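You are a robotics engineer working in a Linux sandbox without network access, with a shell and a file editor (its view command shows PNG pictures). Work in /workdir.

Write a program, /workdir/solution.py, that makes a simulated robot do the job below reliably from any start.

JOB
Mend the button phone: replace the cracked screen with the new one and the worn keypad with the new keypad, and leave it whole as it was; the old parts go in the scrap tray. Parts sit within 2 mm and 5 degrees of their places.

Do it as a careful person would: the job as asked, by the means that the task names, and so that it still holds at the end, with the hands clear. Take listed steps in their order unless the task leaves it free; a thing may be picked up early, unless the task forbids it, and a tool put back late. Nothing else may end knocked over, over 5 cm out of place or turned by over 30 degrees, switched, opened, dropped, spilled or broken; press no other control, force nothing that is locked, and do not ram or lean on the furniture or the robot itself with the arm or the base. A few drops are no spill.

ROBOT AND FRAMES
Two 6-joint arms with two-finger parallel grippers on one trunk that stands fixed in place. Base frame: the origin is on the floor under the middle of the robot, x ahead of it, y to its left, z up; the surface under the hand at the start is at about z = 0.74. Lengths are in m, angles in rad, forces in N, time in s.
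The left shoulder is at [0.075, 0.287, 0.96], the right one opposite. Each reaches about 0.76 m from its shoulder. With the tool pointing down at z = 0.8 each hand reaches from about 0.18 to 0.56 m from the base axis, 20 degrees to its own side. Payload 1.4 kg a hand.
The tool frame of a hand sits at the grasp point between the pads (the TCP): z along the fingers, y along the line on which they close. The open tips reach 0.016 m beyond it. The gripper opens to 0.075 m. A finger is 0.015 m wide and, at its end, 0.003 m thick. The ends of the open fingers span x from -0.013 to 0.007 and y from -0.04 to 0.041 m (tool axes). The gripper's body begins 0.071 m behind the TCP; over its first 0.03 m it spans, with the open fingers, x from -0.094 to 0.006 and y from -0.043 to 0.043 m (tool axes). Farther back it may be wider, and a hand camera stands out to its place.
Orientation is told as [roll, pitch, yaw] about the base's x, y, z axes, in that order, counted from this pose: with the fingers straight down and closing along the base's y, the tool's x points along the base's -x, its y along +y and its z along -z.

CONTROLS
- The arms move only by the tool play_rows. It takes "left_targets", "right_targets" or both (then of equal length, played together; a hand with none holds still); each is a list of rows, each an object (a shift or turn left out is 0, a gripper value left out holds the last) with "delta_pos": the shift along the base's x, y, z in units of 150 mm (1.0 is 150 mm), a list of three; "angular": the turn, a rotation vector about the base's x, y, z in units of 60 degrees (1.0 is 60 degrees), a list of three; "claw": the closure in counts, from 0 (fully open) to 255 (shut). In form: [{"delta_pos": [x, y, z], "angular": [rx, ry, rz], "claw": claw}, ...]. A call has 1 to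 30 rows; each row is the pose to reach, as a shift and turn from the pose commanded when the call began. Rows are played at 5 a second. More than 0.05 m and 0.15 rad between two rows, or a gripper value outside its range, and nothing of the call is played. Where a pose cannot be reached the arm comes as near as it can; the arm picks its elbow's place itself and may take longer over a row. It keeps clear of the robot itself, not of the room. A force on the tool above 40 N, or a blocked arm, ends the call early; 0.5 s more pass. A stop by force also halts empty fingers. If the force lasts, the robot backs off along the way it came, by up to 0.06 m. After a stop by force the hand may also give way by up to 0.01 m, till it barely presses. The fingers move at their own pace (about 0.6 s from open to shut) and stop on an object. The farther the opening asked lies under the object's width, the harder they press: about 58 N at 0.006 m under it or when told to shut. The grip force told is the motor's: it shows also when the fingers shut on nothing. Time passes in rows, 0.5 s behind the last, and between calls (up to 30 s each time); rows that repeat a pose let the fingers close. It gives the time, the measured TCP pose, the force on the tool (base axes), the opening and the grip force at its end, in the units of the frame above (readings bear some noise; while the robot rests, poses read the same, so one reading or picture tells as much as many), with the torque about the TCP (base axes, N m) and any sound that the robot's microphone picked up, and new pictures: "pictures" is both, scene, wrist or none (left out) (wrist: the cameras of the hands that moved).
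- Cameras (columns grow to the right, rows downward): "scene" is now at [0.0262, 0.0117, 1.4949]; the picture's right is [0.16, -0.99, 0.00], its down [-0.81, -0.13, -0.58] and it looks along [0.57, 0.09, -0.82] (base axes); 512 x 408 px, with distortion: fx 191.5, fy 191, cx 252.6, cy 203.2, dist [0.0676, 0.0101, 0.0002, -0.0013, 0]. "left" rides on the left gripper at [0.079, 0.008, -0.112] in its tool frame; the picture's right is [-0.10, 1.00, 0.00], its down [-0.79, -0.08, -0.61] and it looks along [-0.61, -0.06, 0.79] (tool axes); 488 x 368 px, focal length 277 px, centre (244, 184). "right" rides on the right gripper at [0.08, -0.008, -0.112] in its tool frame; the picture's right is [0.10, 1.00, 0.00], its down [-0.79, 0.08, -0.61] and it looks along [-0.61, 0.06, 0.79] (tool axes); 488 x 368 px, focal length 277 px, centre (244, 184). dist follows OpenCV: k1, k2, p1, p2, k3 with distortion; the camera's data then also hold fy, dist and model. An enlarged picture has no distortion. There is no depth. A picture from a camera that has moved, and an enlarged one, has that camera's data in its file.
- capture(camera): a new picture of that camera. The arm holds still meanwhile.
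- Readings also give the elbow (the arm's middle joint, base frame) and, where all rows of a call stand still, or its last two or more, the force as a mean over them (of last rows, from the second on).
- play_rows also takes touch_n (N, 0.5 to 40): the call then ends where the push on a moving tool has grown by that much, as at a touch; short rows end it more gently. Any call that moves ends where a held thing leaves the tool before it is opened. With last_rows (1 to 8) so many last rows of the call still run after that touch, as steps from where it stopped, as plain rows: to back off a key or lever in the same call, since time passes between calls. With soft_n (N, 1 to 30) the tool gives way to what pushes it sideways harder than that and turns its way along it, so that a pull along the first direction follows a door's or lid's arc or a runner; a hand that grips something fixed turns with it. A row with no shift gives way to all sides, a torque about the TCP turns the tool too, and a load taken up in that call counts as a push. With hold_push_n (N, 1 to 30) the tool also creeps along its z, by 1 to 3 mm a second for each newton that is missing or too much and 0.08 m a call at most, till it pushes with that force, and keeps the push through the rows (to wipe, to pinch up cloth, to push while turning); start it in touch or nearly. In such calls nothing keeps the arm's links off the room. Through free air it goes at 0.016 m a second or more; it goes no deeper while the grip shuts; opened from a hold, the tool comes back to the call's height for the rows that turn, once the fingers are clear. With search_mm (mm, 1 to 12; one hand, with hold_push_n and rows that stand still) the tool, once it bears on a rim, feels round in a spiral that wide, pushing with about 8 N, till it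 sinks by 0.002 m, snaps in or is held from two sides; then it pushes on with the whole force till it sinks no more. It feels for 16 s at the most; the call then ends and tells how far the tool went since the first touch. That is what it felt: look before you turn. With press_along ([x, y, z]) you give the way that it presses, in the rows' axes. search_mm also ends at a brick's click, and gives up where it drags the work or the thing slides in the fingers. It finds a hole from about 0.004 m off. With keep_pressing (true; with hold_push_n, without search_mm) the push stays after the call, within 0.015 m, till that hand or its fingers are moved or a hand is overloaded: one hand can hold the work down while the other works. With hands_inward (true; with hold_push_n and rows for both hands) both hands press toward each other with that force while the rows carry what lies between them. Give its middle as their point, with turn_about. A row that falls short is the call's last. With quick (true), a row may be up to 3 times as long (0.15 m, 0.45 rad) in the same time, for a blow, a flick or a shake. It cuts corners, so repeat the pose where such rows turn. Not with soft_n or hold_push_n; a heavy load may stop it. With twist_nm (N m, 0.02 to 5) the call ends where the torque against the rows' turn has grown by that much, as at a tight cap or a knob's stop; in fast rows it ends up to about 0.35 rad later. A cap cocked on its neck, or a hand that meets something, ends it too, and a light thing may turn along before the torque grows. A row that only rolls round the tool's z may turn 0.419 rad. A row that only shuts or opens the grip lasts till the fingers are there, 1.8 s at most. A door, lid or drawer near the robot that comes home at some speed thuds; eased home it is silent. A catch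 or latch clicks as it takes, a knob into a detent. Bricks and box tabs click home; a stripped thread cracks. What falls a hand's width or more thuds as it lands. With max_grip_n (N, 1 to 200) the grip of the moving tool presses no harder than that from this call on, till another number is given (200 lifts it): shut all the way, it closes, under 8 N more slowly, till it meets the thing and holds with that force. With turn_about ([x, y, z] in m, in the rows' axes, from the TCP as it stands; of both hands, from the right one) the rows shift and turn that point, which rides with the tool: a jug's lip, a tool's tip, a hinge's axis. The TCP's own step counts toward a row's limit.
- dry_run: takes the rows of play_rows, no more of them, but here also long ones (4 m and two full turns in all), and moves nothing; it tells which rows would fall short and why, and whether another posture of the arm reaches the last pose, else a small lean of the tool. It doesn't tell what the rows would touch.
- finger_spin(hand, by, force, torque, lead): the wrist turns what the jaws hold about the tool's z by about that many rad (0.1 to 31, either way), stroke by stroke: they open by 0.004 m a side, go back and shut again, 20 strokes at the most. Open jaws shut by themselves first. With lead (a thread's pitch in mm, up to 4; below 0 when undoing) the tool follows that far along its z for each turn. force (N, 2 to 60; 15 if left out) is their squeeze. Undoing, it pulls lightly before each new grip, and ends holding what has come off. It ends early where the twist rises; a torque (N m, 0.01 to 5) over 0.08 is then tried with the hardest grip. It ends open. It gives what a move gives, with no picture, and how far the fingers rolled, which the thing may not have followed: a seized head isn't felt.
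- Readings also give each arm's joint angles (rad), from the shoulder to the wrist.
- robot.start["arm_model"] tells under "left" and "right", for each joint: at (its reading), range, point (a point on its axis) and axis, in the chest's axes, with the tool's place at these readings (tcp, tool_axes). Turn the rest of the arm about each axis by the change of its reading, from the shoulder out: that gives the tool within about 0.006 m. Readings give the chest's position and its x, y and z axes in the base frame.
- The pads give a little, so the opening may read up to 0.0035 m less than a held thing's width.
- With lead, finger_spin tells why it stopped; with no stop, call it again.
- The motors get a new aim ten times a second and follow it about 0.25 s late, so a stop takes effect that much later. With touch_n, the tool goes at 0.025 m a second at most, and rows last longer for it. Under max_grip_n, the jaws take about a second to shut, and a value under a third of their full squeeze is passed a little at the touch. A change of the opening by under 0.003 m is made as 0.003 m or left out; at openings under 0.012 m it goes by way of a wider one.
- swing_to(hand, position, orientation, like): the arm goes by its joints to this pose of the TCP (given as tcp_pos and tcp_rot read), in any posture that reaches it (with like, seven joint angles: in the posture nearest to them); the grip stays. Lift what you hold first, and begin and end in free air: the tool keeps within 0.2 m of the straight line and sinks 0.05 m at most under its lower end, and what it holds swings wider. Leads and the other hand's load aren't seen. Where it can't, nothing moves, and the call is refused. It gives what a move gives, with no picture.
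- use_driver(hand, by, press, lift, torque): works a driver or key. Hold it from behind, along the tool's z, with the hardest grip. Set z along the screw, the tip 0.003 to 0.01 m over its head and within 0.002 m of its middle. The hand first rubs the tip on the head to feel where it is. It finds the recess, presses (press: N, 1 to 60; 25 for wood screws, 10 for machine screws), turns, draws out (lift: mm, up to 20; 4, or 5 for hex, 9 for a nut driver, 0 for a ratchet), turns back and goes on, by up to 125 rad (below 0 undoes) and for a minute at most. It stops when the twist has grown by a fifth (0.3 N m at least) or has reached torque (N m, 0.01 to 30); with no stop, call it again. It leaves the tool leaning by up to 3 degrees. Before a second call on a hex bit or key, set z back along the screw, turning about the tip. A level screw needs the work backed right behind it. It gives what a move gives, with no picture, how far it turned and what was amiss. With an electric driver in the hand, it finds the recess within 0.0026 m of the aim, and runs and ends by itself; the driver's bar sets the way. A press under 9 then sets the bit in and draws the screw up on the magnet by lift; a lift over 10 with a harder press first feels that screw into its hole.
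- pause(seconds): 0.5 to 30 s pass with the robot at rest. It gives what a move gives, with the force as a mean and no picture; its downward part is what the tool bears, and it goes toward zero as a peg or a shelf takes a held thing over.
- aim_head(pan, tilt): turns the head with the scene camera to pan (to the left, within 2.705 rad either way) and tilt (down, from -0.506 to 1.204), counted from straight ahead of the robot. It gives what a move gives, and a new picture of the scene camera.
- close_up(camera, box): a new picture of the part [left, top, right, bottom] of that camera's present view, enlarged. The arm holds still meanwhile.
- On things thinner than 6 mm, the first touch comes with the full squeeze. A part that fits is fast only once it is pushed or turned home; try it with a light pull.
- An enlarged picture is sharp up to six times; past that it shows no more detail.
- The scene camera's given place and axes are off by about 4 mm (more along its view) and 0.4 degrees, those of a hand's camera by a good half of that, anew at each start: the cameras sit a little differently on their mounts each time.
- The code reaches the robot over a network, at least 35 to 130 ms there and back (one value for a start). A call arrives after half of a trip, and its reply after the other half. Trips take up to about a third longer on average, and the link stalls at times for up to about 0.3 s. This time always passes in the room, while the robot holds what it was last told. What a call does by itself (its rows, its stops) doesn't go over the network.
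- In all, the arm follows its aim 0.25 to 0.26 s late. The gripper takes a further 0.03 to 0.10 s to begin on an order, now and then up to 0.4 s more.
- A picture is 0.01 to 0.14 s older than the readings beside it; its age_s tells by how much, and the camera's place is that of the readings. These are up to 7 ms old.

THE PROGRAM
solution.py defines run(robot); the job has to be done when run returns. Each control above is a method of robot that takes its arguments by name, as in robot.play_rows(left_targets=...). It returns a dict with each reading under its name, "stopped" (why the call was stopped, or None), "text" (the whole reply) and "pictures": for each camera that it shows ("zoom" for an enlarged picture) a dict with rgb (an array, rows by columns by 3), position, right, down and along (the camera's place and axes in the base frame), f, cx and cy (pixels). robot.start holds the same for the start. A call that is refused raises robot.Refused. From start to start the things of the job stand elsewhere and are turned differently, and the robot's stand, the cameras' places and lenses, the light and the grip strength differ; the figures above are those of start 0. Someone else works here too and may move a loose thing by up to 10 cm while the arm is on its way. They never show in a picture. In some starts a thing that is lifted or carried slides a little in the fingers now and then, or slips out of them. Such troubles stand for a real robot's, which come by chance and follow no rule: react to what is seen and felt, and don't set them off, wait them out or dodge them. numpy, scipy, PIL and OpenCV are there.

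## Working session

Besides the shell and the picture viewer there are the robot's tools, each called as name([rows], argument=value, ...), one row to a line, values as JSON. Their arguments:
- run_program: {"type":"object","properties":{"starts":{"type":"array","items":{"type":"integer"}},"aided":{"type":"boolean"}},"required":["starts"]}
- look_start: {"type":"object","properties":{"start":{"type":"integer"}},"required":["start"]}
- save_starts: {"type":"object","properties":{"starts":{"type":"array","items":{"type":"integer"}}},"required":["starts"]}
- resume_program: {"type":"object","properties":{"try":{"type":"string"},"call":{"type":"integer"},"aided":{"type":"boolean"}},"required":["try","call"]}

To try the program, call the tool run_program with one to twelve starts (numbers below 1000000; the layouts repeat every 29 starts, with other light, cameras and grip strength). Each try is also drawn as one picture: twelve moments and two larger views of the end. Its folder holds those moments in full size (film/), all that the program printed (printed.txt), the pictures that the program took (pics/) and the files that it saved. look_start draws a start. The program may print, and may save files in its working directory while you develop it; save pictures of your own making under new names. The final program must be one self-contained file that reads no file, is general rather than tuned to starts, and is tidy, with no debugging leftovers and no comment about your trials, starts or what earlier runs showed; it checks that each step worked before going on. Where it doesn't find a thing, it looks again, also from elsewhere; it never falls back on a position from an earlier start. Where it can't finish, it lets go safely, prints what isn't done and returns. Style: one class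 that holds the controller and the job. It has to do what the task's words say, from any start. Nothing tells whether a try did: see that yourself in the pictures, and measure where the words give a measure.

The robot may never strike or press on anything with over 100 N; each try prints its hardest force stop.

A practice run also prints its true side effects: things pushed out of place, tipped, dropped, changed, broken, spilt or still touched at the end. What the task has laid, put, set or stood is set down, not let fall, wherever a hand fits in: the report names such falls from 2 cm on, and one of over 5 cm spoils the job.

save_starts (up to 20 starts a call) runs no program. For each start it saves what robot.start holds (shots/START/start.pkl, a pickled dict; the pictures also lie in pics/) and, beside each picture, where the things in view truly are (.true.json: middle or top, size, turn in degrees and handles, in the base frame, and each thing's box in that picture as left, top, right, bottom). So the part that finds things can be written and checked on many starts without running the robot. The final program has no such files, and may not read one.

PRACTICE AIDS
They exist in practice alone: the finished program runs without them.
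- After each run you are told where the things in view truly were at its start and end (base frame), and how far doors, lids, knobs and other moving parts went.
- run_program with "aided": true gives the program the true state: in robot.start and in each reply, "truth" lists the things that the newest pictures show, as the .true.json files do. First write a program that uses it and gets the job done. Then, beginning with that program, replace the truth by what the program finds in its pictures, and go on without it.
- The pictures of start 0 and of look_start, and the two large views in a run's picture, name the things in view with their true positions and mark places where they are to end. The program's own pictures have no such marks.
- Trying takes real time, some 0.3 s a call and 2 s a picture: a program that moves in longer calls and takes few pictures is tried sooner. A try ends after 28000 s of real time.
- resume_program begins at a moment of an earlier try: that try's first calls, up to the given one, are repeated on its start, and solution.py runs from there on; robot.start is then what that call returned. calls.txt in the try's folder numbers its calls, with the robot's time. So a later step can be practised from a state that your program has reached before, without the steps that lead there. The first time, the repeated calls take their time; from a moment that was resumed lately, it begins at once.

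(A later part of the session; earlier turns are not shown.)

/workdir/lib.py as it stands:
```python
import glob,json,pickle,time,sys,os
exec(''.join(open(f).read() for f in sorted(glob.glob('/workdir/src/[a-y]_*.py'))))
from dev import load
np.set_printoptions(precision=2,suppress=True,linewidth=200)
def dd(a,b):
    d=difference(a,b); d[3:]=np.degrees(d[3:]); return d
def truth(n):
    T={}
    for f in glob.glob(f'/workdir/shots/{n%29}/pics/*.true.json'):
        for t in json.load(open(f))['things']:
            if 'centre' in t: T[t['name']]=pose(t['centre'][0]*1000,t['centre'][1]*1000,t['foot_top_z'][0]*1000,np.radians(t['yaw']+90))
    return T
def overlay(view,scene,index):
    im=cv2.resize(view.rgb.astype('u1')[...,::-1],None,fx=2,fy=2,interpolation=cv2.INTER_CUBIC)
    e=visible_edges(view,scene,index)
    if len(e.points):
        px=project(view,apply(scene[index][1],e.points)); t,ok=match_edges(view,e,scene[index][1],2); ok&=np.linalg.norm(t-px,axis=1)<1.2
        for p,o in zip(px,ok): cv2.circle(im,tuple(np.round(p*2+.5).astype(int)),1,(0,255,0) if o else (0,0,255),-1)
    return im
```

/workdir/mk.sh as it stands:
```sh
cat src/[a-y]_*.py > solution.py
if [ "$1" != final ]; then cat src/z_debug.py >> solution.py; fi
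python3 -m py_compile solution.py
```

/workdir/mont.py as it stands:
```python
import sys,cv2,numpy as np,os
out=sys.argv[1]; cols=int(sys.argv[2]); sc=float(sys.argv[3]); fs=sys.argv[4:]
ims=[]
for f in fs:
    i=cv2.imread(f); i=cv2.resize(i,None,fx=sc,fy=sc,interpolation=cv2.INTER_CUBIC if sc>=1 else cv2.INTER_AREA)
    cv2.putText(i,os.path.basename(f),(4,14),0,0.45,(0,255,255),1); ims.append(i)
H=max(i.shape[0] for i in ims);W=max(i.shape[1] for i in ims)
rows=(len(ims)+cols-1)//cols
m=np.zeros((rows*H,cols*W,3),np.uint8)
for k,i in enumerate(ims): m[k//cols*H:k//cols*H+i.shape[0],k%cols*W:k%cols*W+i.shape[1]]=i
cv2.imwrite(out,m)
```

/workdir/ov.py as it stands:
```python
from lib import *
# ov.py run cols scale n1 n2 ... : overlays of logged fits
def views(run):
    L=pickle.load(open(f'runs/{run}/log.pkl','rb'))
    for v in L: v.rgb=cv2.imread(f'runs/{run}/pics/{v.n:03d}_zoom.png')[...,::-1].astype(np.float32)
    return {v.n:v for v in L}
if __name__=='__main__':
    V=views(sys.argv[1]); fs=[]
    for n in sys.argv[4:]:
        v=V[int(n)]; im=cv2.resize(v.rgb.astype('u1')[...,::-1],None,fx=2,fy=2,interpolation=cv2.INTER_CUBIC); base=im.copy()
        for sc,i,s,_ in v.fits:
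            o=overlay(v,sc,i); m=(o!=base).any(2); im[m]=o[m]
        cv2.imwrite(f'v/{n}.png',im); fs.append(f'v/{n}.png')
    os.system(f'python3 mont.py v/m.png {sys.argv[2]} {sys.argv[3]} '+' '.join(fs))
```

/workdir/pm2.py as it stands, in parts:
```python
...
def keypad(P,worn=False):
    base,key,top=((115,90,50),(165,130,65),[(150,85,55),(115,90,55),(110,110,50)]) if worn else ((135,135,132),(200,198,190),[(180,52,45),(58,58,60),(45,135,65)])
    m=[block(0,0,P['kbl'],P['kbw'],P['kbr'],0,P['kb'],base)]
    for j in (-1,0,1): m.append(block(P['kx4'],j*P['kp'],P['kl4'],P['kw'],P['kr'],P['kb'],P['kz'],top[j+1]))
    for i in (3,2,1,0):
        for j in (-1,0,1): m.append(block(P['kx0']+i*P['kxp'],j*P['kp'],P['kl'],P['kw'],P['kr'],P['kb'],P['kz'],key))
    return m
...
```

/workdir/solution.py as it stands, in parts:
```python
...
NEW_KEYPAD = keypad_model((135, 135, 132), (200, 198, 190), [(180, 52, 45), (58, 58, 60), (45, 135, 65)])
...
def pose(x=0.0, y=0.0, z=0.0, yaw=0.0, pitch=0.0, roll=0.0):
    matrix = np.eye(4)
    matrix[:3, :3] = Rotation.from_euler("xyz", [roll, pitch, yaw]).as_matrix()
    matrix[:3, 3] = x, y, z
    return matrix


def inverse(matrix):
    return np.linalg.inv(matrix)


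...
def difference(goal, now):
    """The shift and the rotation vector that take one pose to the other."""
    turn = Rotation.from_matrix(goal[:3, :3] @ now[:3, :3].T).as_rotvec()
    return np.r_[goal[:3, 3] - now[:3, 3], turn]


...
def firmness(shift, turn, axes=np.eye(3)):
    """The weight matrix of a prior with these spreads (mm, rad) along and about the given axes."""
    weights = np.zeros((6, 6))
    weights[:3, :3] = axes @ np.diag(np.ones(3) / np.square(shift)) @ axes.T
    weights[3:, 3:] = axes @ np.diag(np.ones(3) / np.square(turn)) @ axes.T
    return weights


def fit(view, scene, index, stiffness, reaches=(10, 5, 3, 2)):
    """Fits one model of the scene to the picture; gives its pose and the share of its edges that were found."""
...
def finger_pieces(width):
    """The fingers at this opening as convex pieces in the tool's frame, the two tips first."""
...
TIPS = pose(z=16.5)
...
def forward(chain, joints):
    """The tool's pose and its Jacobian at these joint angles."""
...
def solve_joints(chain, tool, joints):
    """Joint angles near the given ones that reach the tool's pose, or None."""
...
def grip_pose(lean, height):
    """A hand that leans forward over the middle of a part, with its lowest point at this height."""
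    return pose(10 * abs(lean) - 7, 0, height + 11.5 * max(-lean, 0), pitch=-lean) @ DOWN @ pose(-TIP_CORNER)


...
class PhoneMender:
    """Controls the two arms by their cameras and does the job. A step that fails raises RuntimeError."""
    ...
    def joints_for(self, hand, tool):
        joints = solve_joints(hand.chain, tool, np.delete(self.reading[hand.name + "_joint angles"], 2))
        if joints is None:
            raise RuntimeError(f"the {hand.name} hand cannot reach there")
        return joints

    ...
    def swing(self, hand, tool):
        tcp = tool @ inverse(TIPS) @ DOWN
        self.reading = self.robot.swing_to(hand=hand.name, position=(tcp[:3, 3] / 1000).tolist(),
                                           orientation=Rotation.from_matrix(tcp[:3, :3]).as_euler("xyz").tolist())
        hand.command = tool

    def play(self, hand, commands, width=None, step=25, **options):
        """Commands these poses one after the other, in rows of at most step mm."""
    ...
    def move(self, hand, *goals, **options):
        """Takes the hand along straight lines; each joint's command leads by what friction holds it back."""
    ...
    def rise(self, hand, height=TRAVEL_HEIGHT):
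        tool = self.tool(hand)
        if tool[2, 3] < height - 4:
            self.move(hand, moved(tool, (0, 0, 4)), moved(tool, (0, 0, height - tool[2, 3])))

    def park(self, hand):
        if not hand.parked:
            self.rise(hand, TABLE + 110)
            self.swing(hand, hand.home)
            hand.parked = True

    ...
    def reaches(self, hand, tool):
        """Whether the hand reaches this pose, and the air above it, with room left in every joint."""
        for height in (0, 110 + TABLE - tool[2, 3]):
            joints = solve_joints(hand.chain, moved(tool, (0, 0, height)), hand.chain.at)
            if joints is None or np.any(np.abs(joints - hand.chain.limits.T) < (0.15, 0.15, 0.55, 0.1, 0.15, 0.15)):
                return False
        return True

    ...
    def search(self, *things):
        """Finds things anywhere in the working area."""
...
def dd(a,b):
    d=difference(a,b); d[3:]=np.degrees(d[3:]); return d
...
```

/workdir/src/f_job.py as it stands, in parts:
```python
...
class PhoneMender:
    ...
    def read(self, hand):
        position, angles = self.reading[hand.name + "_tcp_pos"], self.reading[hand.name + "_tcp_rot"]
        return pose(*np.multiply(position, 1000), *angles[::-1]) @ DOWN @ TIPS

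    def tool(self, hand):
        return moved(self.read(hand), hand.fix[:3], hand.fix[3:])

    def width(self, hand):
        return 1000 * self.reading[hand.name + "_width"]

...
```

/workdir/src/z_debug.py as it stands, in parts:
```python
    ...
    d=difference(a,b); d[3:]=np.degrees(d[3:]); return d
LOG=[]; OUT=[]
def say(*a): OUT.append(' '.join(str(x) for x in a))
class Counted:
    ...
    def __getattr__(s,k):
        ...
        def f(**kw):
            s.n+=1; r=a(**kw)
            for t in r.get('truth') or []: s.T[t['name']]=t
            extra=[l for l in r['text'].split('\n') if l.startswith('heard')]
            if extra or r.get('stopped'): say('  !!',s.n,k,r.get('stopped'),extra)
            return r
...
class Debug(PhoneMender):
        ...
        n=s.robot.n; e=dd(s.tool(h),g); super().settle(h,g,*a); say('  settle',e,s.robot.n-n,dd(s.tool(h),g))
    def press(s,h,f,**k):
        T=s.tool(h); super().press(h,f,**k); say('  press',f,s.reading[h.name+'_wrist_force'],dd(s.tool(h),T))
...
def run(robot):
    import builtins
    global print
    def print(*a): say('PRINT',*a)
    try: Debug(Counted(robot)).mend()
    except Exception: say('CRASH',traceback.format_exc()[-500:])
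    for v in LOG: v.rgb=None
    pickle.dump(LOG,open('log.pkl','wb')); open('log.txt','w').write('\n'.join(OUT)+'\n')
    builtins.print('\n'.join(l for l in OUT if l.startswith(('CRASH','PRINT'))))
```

```bash
cd /workdir && python3 - <<'E'
s=open('ov.py').read()
s=s.replace("for v in L: v.rgb=cv2.imread(f'runs/{run}/pics/{v.n:03d}_zoom.png')","for v,f in zip(L,sorted(glob.glob(f'runs/{run}/pics/*_zoom.png'),key=lambda f:int(os.path.basename(f).split('_')[0]))): v.rgb=cv2.imread(f)")
open('ov.py','w').write(s)
E
tail -n 4 runs/014_start5/calls.txt; head -n 9 runs/014_start5/calls.txt; ls runs/014_start5/film; sed -n '/spot 249/,/picked 292/p' runs/014_start0/log.txt; python3 ov.py 014_start0 3 0.4 249 262 289 && python3 - <<'E'
import cv2,glob,numpy as np
a=cv2.imread('/workdir/v/m.png')
f=[cv2.imread(sorted(glob.glob(f'/workdir/runs/014_start{n}/film/*'))[-1]) for n in (5,12)]
print(f[0].shape)
b=np.hstack([cv2.resize(i,(a.shape[1]//2,a.shape[1]//2*i.shape[0]//i.shape[1]),interpolation=cv2.INTER_AREA) for i in f])
cv2.imwrite('/workdir/v/m.png',np.vstack([a[:,:b.shape[1]],b]))
E
```

```text
40 56.5 s play_rows
41 57.5 s play_rows
42 57.6 s close_up
43 63.5 s play_rows
1 1.6 s swing_to
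2 2.7 s swing_to
3 3.9 s aim_head
4 4.0 s close_up
5 4.1 s close_up
6 19.9 s play_rows
7 20.0 s close_up
8 21.7 s play_rows
9 21.8 s close_up
00_0s.png
01_4s.png
02_20s.png
03_25s.png
04_31s.png
05_36s.png
06_36s.png
07_42s.png
08_48s.png
09_53s.png
10_63s.png
11_63s.png
  spot 249 front shell True [ 3.0 -4.2  2.2  0.0  0.0  0.2]
  settle [ 0.2  1.7  3.7  0.4  0.0 -0.0] 1 [-0.4  1.0  1.8  0.2  0.1 -0.1]
  sight 252 front shell 0.94 [ 0.7  0.4  0.2 -0.6 -0.9 -0.3]
  settle [-0.9  0.3  5.8  0.2  0.0 -0.1] 8 [-0.6  2.9  5.0  1.3  0.2 -0.1]
  sight 262 front shell 0.93 [-0.2  0.1 -0.4 -0.6 -1.0  0.1]
  settle [-0.3  2.7  5.4  1.3  0.2 -0.2] 8 [-0.6  3.3  5.3  1.4  0.0  0.1]
  sight 271 front shell 0.93 [-0.8  0.4 -0.1 -0.5 -1.0  0.1]
  settle [ 0.1  2.9  5.3  1.4  0.0 -0.0] 8 [ 0.8  2.7  5.3  1.4  0.0 -0.1]
  sight 280 front shell 0.94 [ 0.6 -0.1  0.1 -0.6 -1.0 -0.1]
  settle [ 0.3  2.8  5.2  1.4  0.0 -0.0] 8 [ 0.3  2.5  4.8  1.3  0.0 -0.0]
  sight 289 front shell 0.93 [-0.2 -0.1 -0.3 -0.7 -1.0  0.1]
  sight 292 front shell 0.91 [-0.6 -0.2  0.2 -0.5 -1.1  0.3]
 picked 292 w 48.7 corner [-4.4  0.0  7.0] [ 1.7 -9.3 -0.6]
(400, 640, 3)
```

View /workdir/v/m.png

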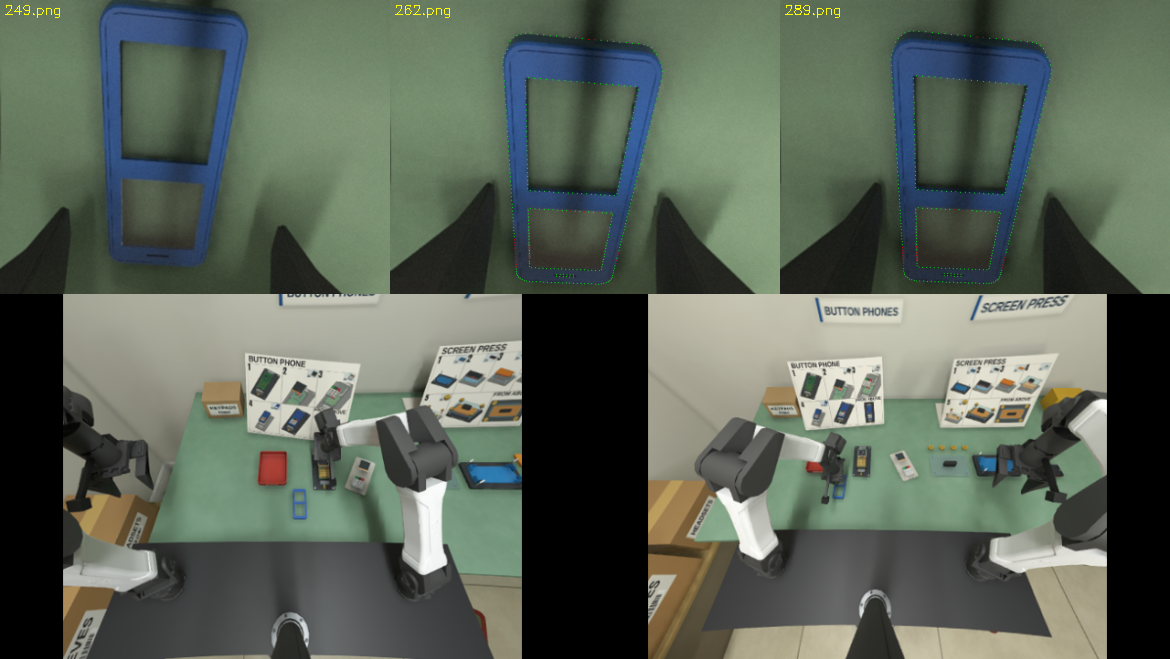

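```bash
cd /workdir && cat src/[a-y]_*.py > solution.py && cat >> solution.py <<'E'
np.set_printoptions(precision=1,suppress=True,linewidth=200,floatmode='fixed')
def run(robot):
    s=PhoneMender(robot); h=s.hands[1]
    def probe(tag):
        c=h.command; q=s.joints_for(h,c); L=[]
        for sg in (1,-1):
            s.play(h,[forward(h.chain,q+sg*.05)[0],c,c,c],step=10); L.append(q-s.joints_for(h,s.read(h)))
        m=(L[0]+L[1])/2
        print(tag,'bias',1000*m,forward(h.chain,q)[1][:3]@m,'half',500*(L[1]-L[0]))
    probe('start')
    s.park(s.hands[0])
    for x,y in ((275,115),(470,-30),(400,-250),(330,50)):
        s.rise(h,850); s.swing(h,h.home); print('  after swing',difference(h.home,s.read(h))*[1,1,1,1000,1000,1000],s.reading['text'][:60].split('\n')[0]); probe('home')
        s.move(h,pose(x,y,740)@grip_pose(.18,110)); print('  moved',difference(s.read(h),pose(x,y,740)@grip_pose(.18,110))[:3]); probe('there')
    s.swing(h,s.read(h)); probe('resync')
E
```

```text
(no output)
```

run_program(starts=[0], aided=true)

```text
start 0: the program ran to its end; ended at 88 s after 31 calls; force stops 0; side effects: none; picture: runs/015_start0/film.png
truly, at the start (base frame, m): new screen middle [0.49, -0.216, 0.756], turned -124.0 degrees; new keypad middle [0.421, -0.169, 0.757], turned -124.0 degrees; front shell middle [0.47, -0.03, 0.77], turned -90.0 degrees; cracked screen middle [0.496, -0.03, 0.769], turned -90.0 degrees; worn keypad middle [0.444, -0.03, 0.77], turned -90.0 degrees; mend scrap top [0.475, 0.17, 0.744], turned -90.0 degrees; small parts mat middle [0.455, -0.193, 0.746], turned -124.0 degrees; press plate middle [0.445, -0.442, 0.756], turned -90.0 degrees; thumb nut middle [0.547, -0.37, 0.747], turned 0.0 degrees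; scrap tray middle [0.475, 0.17, 0.752], turned -90.0 degrees; thumb nut middle [0.547, -0.425, 0.747], turned 0.0 degrees; thumb nut middle [0.547, -0.48, 0.747], turned 0.0 degrees; thumb nut middle [0.547, -0.535, 0.747], turned 0.0 degrees
truly, at the end (base frame, m): new screen middle [0.49, -0.216, 0.756], turned -124.0 degrees; new keypad middle [0.421, -0.169, 0.757], turned -124.0 degrees; front shell middle [0.47, -0.03, 0.77], turned -90.0 degrees; cracked screen middle [0.496, -0.03, 0.769], turned -90.0 degrees; worn keypad middle [0.444, -0.03, 0.77], turned -90.0 degrees; mend scrap top [0.475, 0.17, 0.744], turned -90.0 degrees; scrap tray middle [0.475, 0.17, 0.752], turned -90.0 degrees; small parts mat middle [0.455, -0.193, 0.746], turned -124.0 degrees; leaflet middle [0.743, 0.003, 0.873], turned -71.0 degrees
start bias [ 0.2 -0.7 -0.8  3.0  0.2  1.2] [-0.5 -0.1  0.5] half [3.3 8.8 4.6 4.5 7.2 6.3]
  after swing [-3.6  1.3  1.0  1.5  4.8  2.0] t: 7.9
home bias [-3.0 -2.5  0.7 -2.0 -2.3 -1.5] [ 0.2 -0.4  0.3] half [4.6 3.9 9.4 1.8 8.8 8.1]
  moved [-1.1 -1.2 -1.0]
there bias [-0.1 -0.2  1.4  0.6  0.3 -1.0] [-0.2 -0.6 -0.2] half [ 3.8 13.2 -0.0 -0.5  5.7  5.7]
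  after swing [-3.5  3.2  0.7 11.4 -0.4  2.0] t: 28.7
home bias [-0.3  3.8 -3.4  0.8 -1.8 -0.3] [ 0.7 -0.1 -0.1] half [2.2 8.7 6.9 3.6 7.4 4.2]
  moved [-0.2  1.2  0.6]
there bias [-0.0 -7.8 -0.6  0.5 -1.8 -2.5] [0.6 0.7 3.8] half [ 1.9  9.9 -5.4  6.9  4.6  3.9]
  after swing [-2.6  2.1  1.2 10.5 -3.3  5.0] t: 47.7
home bias [ 0.4 -1.7 -0.6 -1.5  2.1  3.3] [ 0.4 -0.4  0.4] half [2.6 5.9 7.4 3.5 6.6 2.6]
  moved [-2.0  1.6 -2.2]
there bias [ 1.7 -3.2 -0.6 -2.6  0.8 -0.6] [1.2 0.6 1.2] half [ 3.9 10.3  3.6  5.1  5.0  4.3]
  after swing [  1.2  -0.2   3.1   1.8 -11.0  -2.0] t: 63.5
home bias [-0.7 -0.1 -2.2  1.9 -1.9  0.8] [0.1 0.2 0.5] half [1.9 8.4 7.0 4.1 9.4 5.4]
  moved [-1.7 -1.9 -0.6]
there bias [-0.7 -3.5  3.8 -4.0 -0.9 -0.2] [0.3 0.1 0.6] half [ 3.7 15.9  2.9  5.3  7.1  8.9]
resync bias [ 0.9 -1.6 -1.2  0.5  2.9  2.5] [0.4 0.3 0.9] half [ 2.6 12.8  9.4  4.4  4.5  7.3]
```

```bash
cd /workdir && python3 - <<'E'
s=open('src/z_debug.py').read()
s=s.replace("if l.startswith('heard')]","if l and not l.startswith(('left','right','chest','head ','t:','picture','truth'))]")
s=s.replace("    def press(s,h,f,**k):","""    def play(s,h,c,**k):
        try: super().play(h,c,**k)
        finally:
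            q=s.joints_for(h,s.read(h)); TR.append(' '.join(str(x) for x in (s.robot.n,h.name[0],inspect.currentframe().f_back.f_code.co_name,s.tool(h)[:3,3],'lag',np.round(1000*(s.joints_for(h,h.command)-q)).astype(int),s.reading[h.name+'_wrist_force'],'w%.1f'%s.width(h),s.reading[h.name+'_finger_force'])))
    def press(s,h,f,**k):""").replace("LOG=[]; OUT=[]","LOG=[]; OUT=[]; TR=[]").replace("open('log.txt','w')","open('trace.txt','w').write('\\n'.join(TR)+'\\n'); open('log.txt','w')").replace("[-500:]","[-300:]")
open('src/z_debug.py','w').write(s)
E
bash mk.sh
```

```text
(no output)
```

run_program(starts=[0,5], aided=true)

```text
start 0: the program ran to its end; ended at 330 s after 295 calls; force stops 0; side effects: none; picture: runs/016_start0/film.png
truly, at the start (base frame, m): new screen middle [0.49, -0.216, 0.756], turned -124.0 degrees; new keypad middle [0.421, -0.169, 0.757], turned -124.0 degrees; front shell middle [0.47, -0.03, 0.77], turned -90.0 degrees; cracked screen middle [0.496, -0.03, 0.769], turned -90.0 degrees; worn keypad middle [0.444, -0.03, 0.77], turned -90.0 degrees; mend scrap top [0.475, 0.17, 0.744], turned -90.0 degrees; small parts mat middle [0.455, -0.193, 0.746], turned -124.0 degrees; press plate middle [0.445, -0.442, 0.756], turned -90.0 degrees; thumb nut middle [0.547, -0.37, 0.747], turned 0.0 degrees; scrap tray middle [0.475, 0.17, 0.752], turned -90.0 degrees; thumb nut middle [0.547, -0.425, 0.747], turned 0.0 degrees; thumb nut middle [0.547, -0.48, 0.747], turned 0.0 degrees; thumb nut middle [0.547, -0.535, 0.747], turned 0.0 degrees
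truly, at the end (base frame, m): new screen middle [0.496, -0.03, 0.769], turned -90.0 degrees; new keypad middle [0.444, -0.03, 0.77], turned -90.0 degrees; front shell middle [0.47, -0.03, 0.77], turned -90.0 degrees; cracked screen middle [0.511, 0.171, 0.747], turned -106.0 degrees; worn keypad middle [0.443, 0.17, 0.748], turned -108.0 degrees; mend scrap top [0.475, 0.17, 0.744], turned -90.0 degrees; press plate middle [0.445, -0.442, 0.756], turned -90.0 degrees; thumb nut middle [0.547, -0.425, 0.747], turned 0.0 degrees; thumb nut middle [0.547, -0.37, 0.747], turned 0.0 degrees; small parts mat middle [0.455, -0.193, 0.746], turned -124.0 degrees; thumb nut middle [0.547, -0.48, 0.747], turned 0.0 degrees; press base middle [0.445, -0.65, 0.767], turned -90.0 degrees; thumb nut middle [0.547, -0.535, 0.747], turned 0.0 degrees; scrap tray middle [0.475, 0.17, 0.752], turned -90.0 degrees

start 5: the program ran to its end; ended at 119 s after 93 calls; force stops 0; side effects: none; picture: runs/016_start5/film.png
truly, at the start (base frame, m): new screen middle [0.484, -0.294, 0.756], turned -115.0 degrees; new keypad middle [0.408, -0.258, 0.757], turned -115.0 degrees; front shell middle [0.47, -0.13, 0.77], turned -90.0 degrees; cracked screen middle [0.496, -0.13, 0.769], turned -90.0 degrees; worn keypad middle [0.444, -0.13, 0.77], turned -90.0 degrees; mend scrap top [0.475, 0.07, 0.744], turned -90.0 degrees; small parts mat middle [0.446, -0.276, 0.746], turned -115.0 degrees; scrap tray middle [0.475, 0.07, 0.752], turned -90.0 degrees; press plate middle [0.445, -0.542, 0.756], turned -90.0 degrees; thumb nut middle [0.547, -0.47, 0.747], turned 0.0 degrees; thumb nut middle [0.547, -0.525, 0.747], turned 0.0 degrees
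truly, at the end (base frame, m): new screen middle [0.488, -0.198, 0.743], turned -101.0 degrees; new keypad middle [0.408, -0.258, 0.757], turned -115.0 degrees; front shell middle [0.325, -0.035, 0.744], turned -90.0 degrees; cracked screen middle [0.511, 0.071, 0.747], turned -51.0 degrees; worn keypad middle [0.442, 0.069, 0.748], turned -45.0 degrees; mend scrap top [0.475, 0.07, 0.744], turned -90.0 degrees; small parts mat middle [0.446, -0.276, 0.746], turned -115.0 degrees; scrap tray middle [0.475, 0.07, 0.752], turned -90.0 degrees; leaflet middle [0.731, -0.032, 0.873], turned -99.0 degrees; thumb nut middle [0.547, -0.47, 0.747], turned 0.0 degrees; press plate middle [0.445, -0.542, 0.756], turned -90.0 degrees
CRASH ay(h,c,**k)
         ~~~~~~~~~~~~^^^^^^^^^
  File "solution.py", line 537, in play
    raise RuntimeError(f"the {hand.name} hand was stopped: {stopped}")
RuntimeError: the right hand was stopped: stopped in row 9 (right hand): the held thing left the tool; the commanded pose is now the measured one
```

```bash
cd /workdir && tail -n 4 runs/016_start5/trace.txt; grep -h '!!\|GRIP\|spot' runs/016_start0/log.txt | tail -n 12 | cut -c1-200
```

```text
88 r pick [ 480.9 -300.6  754.6] lag [0 0 0 1 3 1] [0.3, -1.0, 0.7] w40.0 17.3
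89 r move [ 478.0 -300.1  763.5] lag [ -1 -14  -8   0   0   0] [1.7, 0.6, -0.2] w40.0 17.4
91 r move [ 476.7 -300.0  782.3] lag [  0 -19  -3   2   0  -1] [-0.2, -1.0, -1.4] w40.0 16.9
93 r move [ 488.8 -167.2  785.3] lag [ 1 -1  1 -1 -1  1] [-1.0, -0.1, 0.2] w16.3 0.0
  !! 239 close_up None ['1.56 times; it has an f, cx and cy of its own']
  !! 241 close_up None ['1.56 times; it has an f, cx and cy of its own']
  !! 243 close_up None ['1.56 times; it has an f, cx and cy of its own']
  !! 255 close_up None ['1.56 times; it has an f, cx and cy of its own']
  !! 264 close_up None ['1.56 times; it has an f, cx and cy of its own']
  !! 273 close_up None ['1.56 times; it has an f, cx and cy of its own']
  !! 282 close_up None ['1.56 times; it has an f, cx and cy of its own']
  !! 287 close_up None ['1.56 times; it has an f, cx and cy of its own']
  !! 289 play_rows None ['heard: snap']
  !! 290 play_rows None ['heard: pop']
  !! 291 play_rows None ['heard: snap']
  !! 293 close_up None ['1.65 times; it has an f, cx and cy of its own']
```

```bash
cd /workdir && sed -i "s/if l and not l.startswith/if l and 'of its own' not in l and not l.startswith/" src/z_debug.py; tail -n 10 runs/016_start0/trace.txt; sed -n '/GRIP [0-9]* new keypad/,/MISFIT 368/p' runs/014_start10/log.txt | grep "GRIP\|picked\|press\|MISFIT\|settle" | cut -c1-130 | awk '/settle/{l=$0;next}{if(l)print l;l="";print}'; grep -h "picked\|GRIP" runs/014_start10/log.txt
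```

```text
283 r nudge [473.0 -30.4 769.4] lag [ 0  1  0  2 -4 -6] [1.5, 0.8, 1.4] w49.0 38.5
284 r nudge [472.8 -30.2 769.3] lag [-1  0  7 -7 -6 -7] [2.0, 1.1, 3.1] w49.0 38.5
285 r nudge [472.8 -30.0 769.3] lag [ 1 11 -8  3 -2 -2] [1.3, 0.3, 2.7] w49.0 38.3
286 r press [472.8 -30.7 768.8] lag [ 0 23 10 -2  3  0] [1.4, 1.2, 5.7] w49.0 37.9
288 r press [472.5 -30.4 768.1] lag [-1 60 23 -5  8 -2] [0.3, 0.2, 11.9] w49.0 38.5
289 r press [472.5 -31.3 766.7] lag [-2 97 35 -4  7 -1] [1.1, 0.7, 14.9] w49.0 38.6
290 r press [473.5 -30.0 768.4] lag [-2  4  7 -2 -1  1] [-0.3, -1.0, 0.9] w49.0 38.1
291 r release [473.4 -29.5 768.4] lag [-2  5  4  1  0  0] [-0.5, -0.3, 0.0] w68.0 0.0
292 r move [471.3 -30.8 781.9] lag [  0 -18  -6   1   0   0] [0.9, 0.1, -0.8] w68.0 0.1
294 r move [467.1 -33.7 840.5] lag [  0  -2 -22   7   2   2] [0.2, 0.2, -0.7] w68.0 0.1
GRIP 183 new keypad ('right', [0.38])
  settle [-1.3  0.1  1.2 -0.0  0.2  0.1] 1 [-0.4  0.1  0.1  0.2 -0.1  0.1]
 picked 194 w 40.2 corner [-1.9  0.6  0.5] [  2.6 -22.3  -0.4]
  settle [ 0.5 -0.8  0.3  0.4 -0.2  0.0] 8 [-0.5 -0.7  0.9  0.7  0.3 -0.0]
  press 4 [-2.7, -0.8, 2.5] [-1.8  0.6 -1.2 -0.1 -0.0  0.5]
 MISFIT 242 new keypad [0.6 3.1] [ 0.1  0.6  2.6  1.0 -0.3  0.3] [0.494, 0.02, 0.773] 1
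  settle [-3.0  0.9  0.2  0.9  1.0  0.7] 8 [-0.5  0.2 -0.1  0.8  0.3  0.2]
  press 4 [0.3, 0.1, 3.5] [-0.3 -0.3 -0.9 -0.1  0.2  0.0]
 MISFIT 268 new keypad [0.5 3.3] [-0.3 -0.3  2.6  1.1  0.6  0.3] [0.494, 0.019, 0.773] 1
  settle [-0.7  0.3 -0.8  0.7  0.1  0.1] 5 [ 0.2 -0.2 -0.4  0.5 -0.0 -0.0]
  press 4 [0.0, 0.8, 3.1] [-0.6 -0.3 -0.9  0.0  0.1  0.1]
 MISFIT 310 new keypad [0.3 2.6] [ 0.2 -0.2  2.3  0.6 -0.1  0.1] [0.494, 0.02, 0.773] 1
  settle [-0.6  1.1 -1.4  2.2 -0.1  0.3] 5 [ 0.2  0.0  0.3  1.9 -0.2  0.2]
  press 4 [-0.8, 0.7, 3.5] [-0.7 -0.2 -0.9  0.1  0.2  0.0]
 MISFIT 335 new keypad [0.1 1.6] [-0.1 -0.0  1.0  1.7  0.0  0.3] [0.494, 0.02, 0.771] 2
  settle [ 0.3  0.9 -0.6  0.7  0.2  0.4] 3 [0.3 0.2 0.6 0.6 0.3 0.1]
  press 4 [-0.3, 0.7, 1.7] [-1.1 -0.2 -0.9 -0.0  0.2  0.1]
 MISFIT 364 new keypad [0.2 0.5] [-0.2 -0.1  0.3  0.3  0.1  0.2] [0.494, 0.02, 0.771] 0
  press 0.5 [-1.0, -1.6, -0.7] [ 0.2  0.4  0.8 -0.1  0.0 -0.0]
 MISFIT 368 new keypad [0.4 0.4] [-0.4 -0.2  0.3 -0.1  0.3  0.1] [0.494, 0.02, 0.77] 0
GRIP 5 front shell ('left', [0.33])
 picked 29 w 48.9 corner [-4.4 -0.0  2.2] [ -0.2 -18.9  -0.2]
GRIP 39 cracked screen ('left', [0.43])
 picked 61 w 40.0 corner [-2.6 -0.0  0.6] [ -0.4 -25.2  -0.1]
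GRIP 73 worn keypad ('left', [0.23])
 picked 106 w 40.0 corner [-4.0 -0.0  1.3] [ -0.5 -13.1  -0.0]
GRIP 117 new screen ('right', [0.58])
 picked 137 w 40.0 corner [0.2 0.4 2.1] [  0.6 -33.9  -0.2]
GRIP 183 new keypad ('right', [0.38])
 picked 194 w 40.2 corner [-1.9  0.6  0.5] [  2.6 -22.3  -0.4]
GRIP 368 front shell ('left', [0.33])
 picked 392 w 48.9 corner [-3.3 -0.0  1.5] [ -0.0 -19.6  -0.0]
```

```bash
cd /workdir && python3 ov.py 014_start10 2 0.62 194 310 && cat src/[a-y]_*.py > solution.py && cat >> solution.py <<'E'
def run(robot):
    s=PhoneMender(robot); h=s.hands[1]
    s.park(s.hands[0]); s.move(h,pose(350,-100,740)@grip_pose(.18,60))
    for x in (235,275,315,540):
        P=[pose(x,y,740)@grip_pose(.18,-4) for y in range(-400,241,40)]
        rows=[]
        for p in P:
            c=difference(p@inverse(TIPS),h.command@inverse(TIPS)); rows.append({"delta_pos": (c[:3] / 150).tolist(), "angular": (c[3:] * 3 / np.pi).tolist()})
        r=robot.dry_run(right_targets=rows); print(x,''.join('o' if s.reaches(h,p) else '-' if solve_joints(h.chain,p,h.chain.at) is not None else 'x' for p in P),r['text'][:420],list(r.keys()) if x==235 else '')
E
```

```text
(no output)
```

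View /workdir/v/m.png

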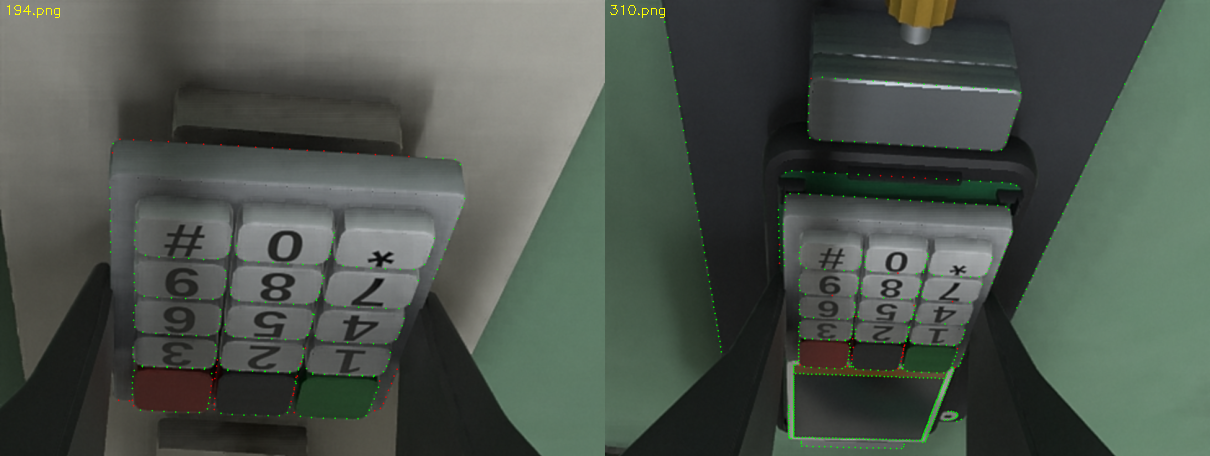

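run_program(starts=[0], aided=true)

```text
start 0: the program ran to its end; ended at 5 s after 6 calls; force stops 0; side effects: none; picture: runs/017_start0/film.png
truly, at the start (base frame, m): new screen middle [0.49, -0.216, 0.756], turned -124.0 degrees; new keypad middle [0.421, -0.169, 0.757], turned -124.0 degrees; front shell middle [0.47, -0.03, 0.77], turned -90.0 degrees; cracked screen middle [0.496, -0.03, 0.769], turned -90.0 degrees; worn keypad middle [0.444, -0.03, 0.77], turned -90.0 degrees; mend scrap top [0.475, 0.17, 0.744], turned -90.0 degrees; small parts mat middle [0.455, -0.193, 0.746], turned -124.0 degrees; press plate middle [0.445, -0.442, 0.756], turned -90.0 degrees; thumb nut middle [0.547, -0.37, 0.747], turned 0.0 degrees; scrap tray middle [0.475, 0.17, 0.752], turned -90.0 degrees; thumb nut middle [0.547, -0.425, 0.747], turned 0.0 degrees; thumb nut middle [0.547, -0.48, 0.747], turned 0.0 degrees; thumb nut middle [0.547, -0.535, 0.747], turned 0.0 degrees
truly, at the end (base frame, m): new screen middle [0.49, -0.216, 0.756], turned -124.0 degrees; new keypad middle [0.421, -0.169, 0.757], turned -124.0 degrees; front shell middle [0.47, -0.03, 0.77], turned -90.0 degrees; cracked screen middle [0.496, -0.03, 0.769], turned -90.0 degrees; worn keypad middle [0.444, -0.03, 0.77], turned -90.0 degrees; mend scrap top [0.475, 0.17, 0.744], turned -90.0 degrees; small parts mat middle [0.455, -0.193, 0.746], turned -124.0 degrees; scrap tray middle [0.475, 0.17, 0.752], turned -90.0 degrees; thumb nut middle [0.547, -0.37, 0.747], turned 0.0 degrees; press plate middle [0.445, -0.442, 0.756], turned -90.0 degrees; leaflet middle [0.743, 0.003, 0.873], turned -71.0 degrees
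235 -------oooooooo-x right hand would fall short: row 1, 2, 3, 4, 5, 6, 7, 8, 9, 10, 11, 12, 13, 14, 15, 16, 17 (row 1: the arm would meet the robot's body; short by 0.103 m and 0.0 rad; no clear posture reaches the last pose from here) ['stopped', 'text', 'right hand would fall short', 'truth', 'pictures']
275 ------oooooooo-xx right hand would fall short: row 1, 2, 3, 4, 5, 6, 7, 8, 9, 10, 11, 12, 13, 14, 15, 16, 17 (row 1: the arm would meet the robot's body; short by 0.042 m and 0.0 rad; no clear posture reaches the last pose from here) 
315 oooooooooooooo-xx right hand would fall short: row 16, 17 (row 16: the arm can't take that pose from this posture; short by 0.028 m and 0.0 rad; no clear posture reaches the last pose from here; it does with the tool turned by [0.524, 0.0, 0.087] rad about the base axes) 
540 ooooooo--xxxxxxxx right hand would fall short: row 10, 11, 12, 13, 14, 15, 16, 17 (row 10: the arm can't take that pose from this posture; short by 0.022 m and 0.0 rad; no clear posture reaches the last pose from here)
```

```bash
cd /workdir && cat src/[a-y]_*.py > solution.py && cat >> solution.py <<'E'
import re
def run(robot):
    s=PhoneMender(robot); h=s.hands[1]
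    s.park(s.hands[0]); s.move(h,pose(300,0,740)@grip_pose(.18,100))
    for lean,yaw in ((-.3,0),(0,0),(.18,0),(.5,0),(.18,1.5)):
        out=[]
        for x in (200,220,240,255,270,285,300,320,400):
            rows=[]
            for z in (100,-40):
                c=difference(pose(x,0,740,yaw)@grip_pose(lean,z)@inverse(TIPS),h.command@inverse(TIPS)); rows.append({"delta_pos": (c[:3] / 150).tolist(), "angular": (c[3:] * 3 / np.pi).tolist()})
            r=robot.dry_run(right_targets=rows); m=re.search(r'\(row (\d): the arm (\w+).*?short by ([\d.]+)',r['text'])
            out.append(f'{x}:'+(f'{m[1]}{m[2][0]}{float(m[3])*1000-40:.0f}' if m else 'ok'))
        print(lean,yaw,*out)
    print({k:v for k,v in robot.dry_run(right_targets=[{}]).items() if k!='truth'})
E
cat > t9.py <<'E'
from ov import *
def clamp(held):
    R=held[:3,:3]; return pose(held[0,3],0,held[2,3],pitch=np.arctan2(R[0,2],R[2,2]))
data=[]
for run in sorted(glob.glob('runs/01[346]_*')):
    V=views(run[5:]); L=open(run+'/log.txt').read()
    import re
    m=re.search(r'GRIP \d+ new keypad.*?picked (\d+).*?MISFIT (\d+)',L,re.S)
    if not m: continue
    ns=[n for n in V if int(m[1])<=n<int(m[2])][:3]
    for n in ns[::2]:
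        v=V[n]; sc,i,s,prior=v.fits[0]
        A=np.vstack(finger_pieces(40.2)); B=np.vstack(v.fingers); R=Rotation.align_vectors(B-B.mean(0),A-A.mean(0))[0].as_matrix(); M=np.eye(4); M[:3,:3]=R; M[:3,3]=B.mean(0)-R@A.mean(0)
        H=inverse(M)@sc[i][1]; P=M@clamp(H)
        P,s1=fit(v,[(NEW_KEYPAD,P)],0,firmness((2,.01,2),(.0005,.03,.0005),P[:3,:3]),(6,4,3,2))
        Q,s2=fit(v,[(NEW_KEYPAD,P)],0,firmness(2,.03),(6,4,3,2))
        print(run[5:],n,'%.2f %.2f %.2f'%(s,s1,s2),dd(inverse(P)@sc[i][1],np.eye(4)),dd(inverse(P)@Q,np.eye(4))); data.append((v,P))
pickle.dump(data,open('kp.pkl','wb'))
E
python3 t9.py
```

```text
013_start2 194 0.82 0.67 0.81 [ 0.22 -0.1  -0.18 -1.32 -0.04 -0.08] [ 0.22 -0.1  -0.17 -1.31 -0.04 -0.07]
013_start2 199 0.89 0.76 0.80 [-0.02 -0.13  0.1  -1.35 -0.45 -0.07] [-0.22 -0.13  0.24 -1.28 -0.27 -0.05]
014_start0 214 0.82 0.76 0.83 [ 0.04 -0.09 -0.03 -0.91 -0.14 -0.14] [ 0.02 -0.09 -0.01 -0.92 -0.11 -0.14]
014_start0 219 0.86 0.76 0.76 [ 0.35 -0.03 -0.29 -0.81 -0.35  0.05] [ 0.08 -0.02 -0.08 -0.72 -0.11  0.11]
014_start1 167 0.84 0.71 0.84 [ 0.2  -0.1  -0.13 -1.27 -0.29 -0.03] [ 0.18 -0.1  -0.11 -1.25 -0.27 -0.02]
014_start1 172 0.88 0.75 0.80 [ 0.08 -0.09 -0.06 -1.27 -0.24  0.01] [-0.11 -0.08  0.04 -1.18  0.04  0.05]
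014_start10 194 0.82 0.44 0.82 [-2.07 -0.64  1.73 -2.63 -0.07 -0.16] [-2.02 -0.64  1.69 -2.64 -0.08 -0.17]
014_start10 199 0.90 0.52 0.75 [-2.08 -0.57  1.39 -2.53  1.05  0.11] [-2.15 -0.57  1.4  -2.42  1.04  0.14]
014_start3 193 0.82 0.79 0.82 [-0.13 -0.11  0.14 -0.74 -0.01 -0.29] [-0.1  -0.11  0.12 -0.73 -0.04 -0.29]
014_start3 198 0.87 0.77 0.77 [ 0.32 -0.08 -0.27 -0.74 -0.3  -0.24] [ 0.04 -0.08 -0.05 -0.64 -0.02 -0.18]
014_start6 177 0.81 0.80 0.81 [-0.06 -0.03  0.07  0.02  0.01 -0.03] [-0.06 -0.02  0.06  0.06  0.04 -0.02]
014_start6 182 0.89 0.82 0.81 [ 0.02  0.01 -0.02  0.06  0.05  0.01] [-0.    0.   -0.    0.03  0.01 -0.  ]
014_start8 136 0.80 0.81 0.81 [-0.09 -0.11  0.1  -0.76 -0.02 -0.03] [-0.08 -0.11  0.09 -0.76 -0.04 -0.03]
014_start8 141 0.91 0.83 0.83 [ 0.02 -0.07  0.03 -0.64 -0.19  0.07] [-0.18 -0.07  0.16 -0.56  0.05  0.1 ]
016_start0 189 0.83 0.81 0.83 [-0.28 -0.05  0.26 -0.06  0.12  0.24] [-0.29 -0.05  0.28 -0.06  0.17  0.24]
016_start0 194 0.86 0.71 0.76 [-0.03  0.    0.06  0.01 -0.11  0.35] [-0.32  0.    0.29  0.08  0.12  0.43]
```

run_program(starts=[0], aided=true)

```text
start 0: the program ran to its end; ended at 9 s after 48 calls; force stops 0; side effects: none; picture: runs/018_start0/film.png
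truly, at the start (base frame, m): new screen middle [0.49, -0.216, 0.756], turned -124.0 degrees; new keypad middle [0.421, -0.169, 0.757], turned -124.0 degrees; front shell middle [0.47, -0.03, 0.77], turned -90.0 degrees; cracked screen middle [0.496, -0.03, 0.769], turned -90.0 degrees; worn keypad middle [0.444, -0.03, 0.77], turned -90.0 degrees; mend scrap top [0.475, 0.17, 0.744], turned -90.0 degrees; small parts mat middle [0.455, -0.193, 0.746], turned -124.0 degrees; press plate middle [0.445, -0.442, 0.756], turned -90.0 degrees; thumb nut middle [0.547, -0.37, 0.747], turned 0.0 degrees; scrap tray middle [0.475, 0.17, 0.752], turned -90.0 degrees; thumb nut middle [0.547, -0.425, 0.747], turned 0.0 degrees; thumb nut middle [0.547, -0.48, 0.747], turned 0.0 degrees; thumb nut middle [0.547, -0.535, 0.747], turned 0.0 degrees
truly, at the end (base frame, m): new screen middle [0.49, -0.216, 0.756], turned -124.0 degrees; new keypad middle [0.421, -0.169, 0.757], turned -124.0 degrees; front shell middle [0.47, -0.03, 0.77], turned -90.0 degrees; cracked screen middle [0.496, -0.03, 0.769], turned -90.0 degrees; worn keypad middle [0.444, -0.03, 0.77], turned -90.0 degrees; mend scrap top [0.475, 0.17, 0.744], turned -90.0 degrees; scrap tray middle [0.475, 0.17, 0.752], turned -90.0 degrees; small parts mat middle [0.455, -0.193, 0.746], turned -124.0 degrees; leaflet middle [0.743, 0.003, 0.873], turned -71.0 degrees
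-0.3 0 200:2w-24 220:ok 240:ok 255:ok 270:ok 285:ok 300:ok 320:ok 400:ok
0 0 200:2w-1 220:2w-1 240:2w-1 255:2w-3 270:ok 285:ok 300:ok 320:ok 400:ok
0.18 0 200:2w15 220:2w15 240:2w15 255:2w16 270:2w14 285:2w1 300:ok 320:ok 400:ok
0.5 0 200:2w57 220:2w55 240:2w55 255:2w55 270:2w55 285:2w55 300:2w51 320:ok 400:ok
0.18 1.5 200:1w-32 220:2w68 240:ok 255:ok 270:ok 285:ok 300:ok 320:ok 400:ok
{'stopped': None, 'text': 'every row is in reach', 'every row is in reach': '', 'pictures': {}}
```

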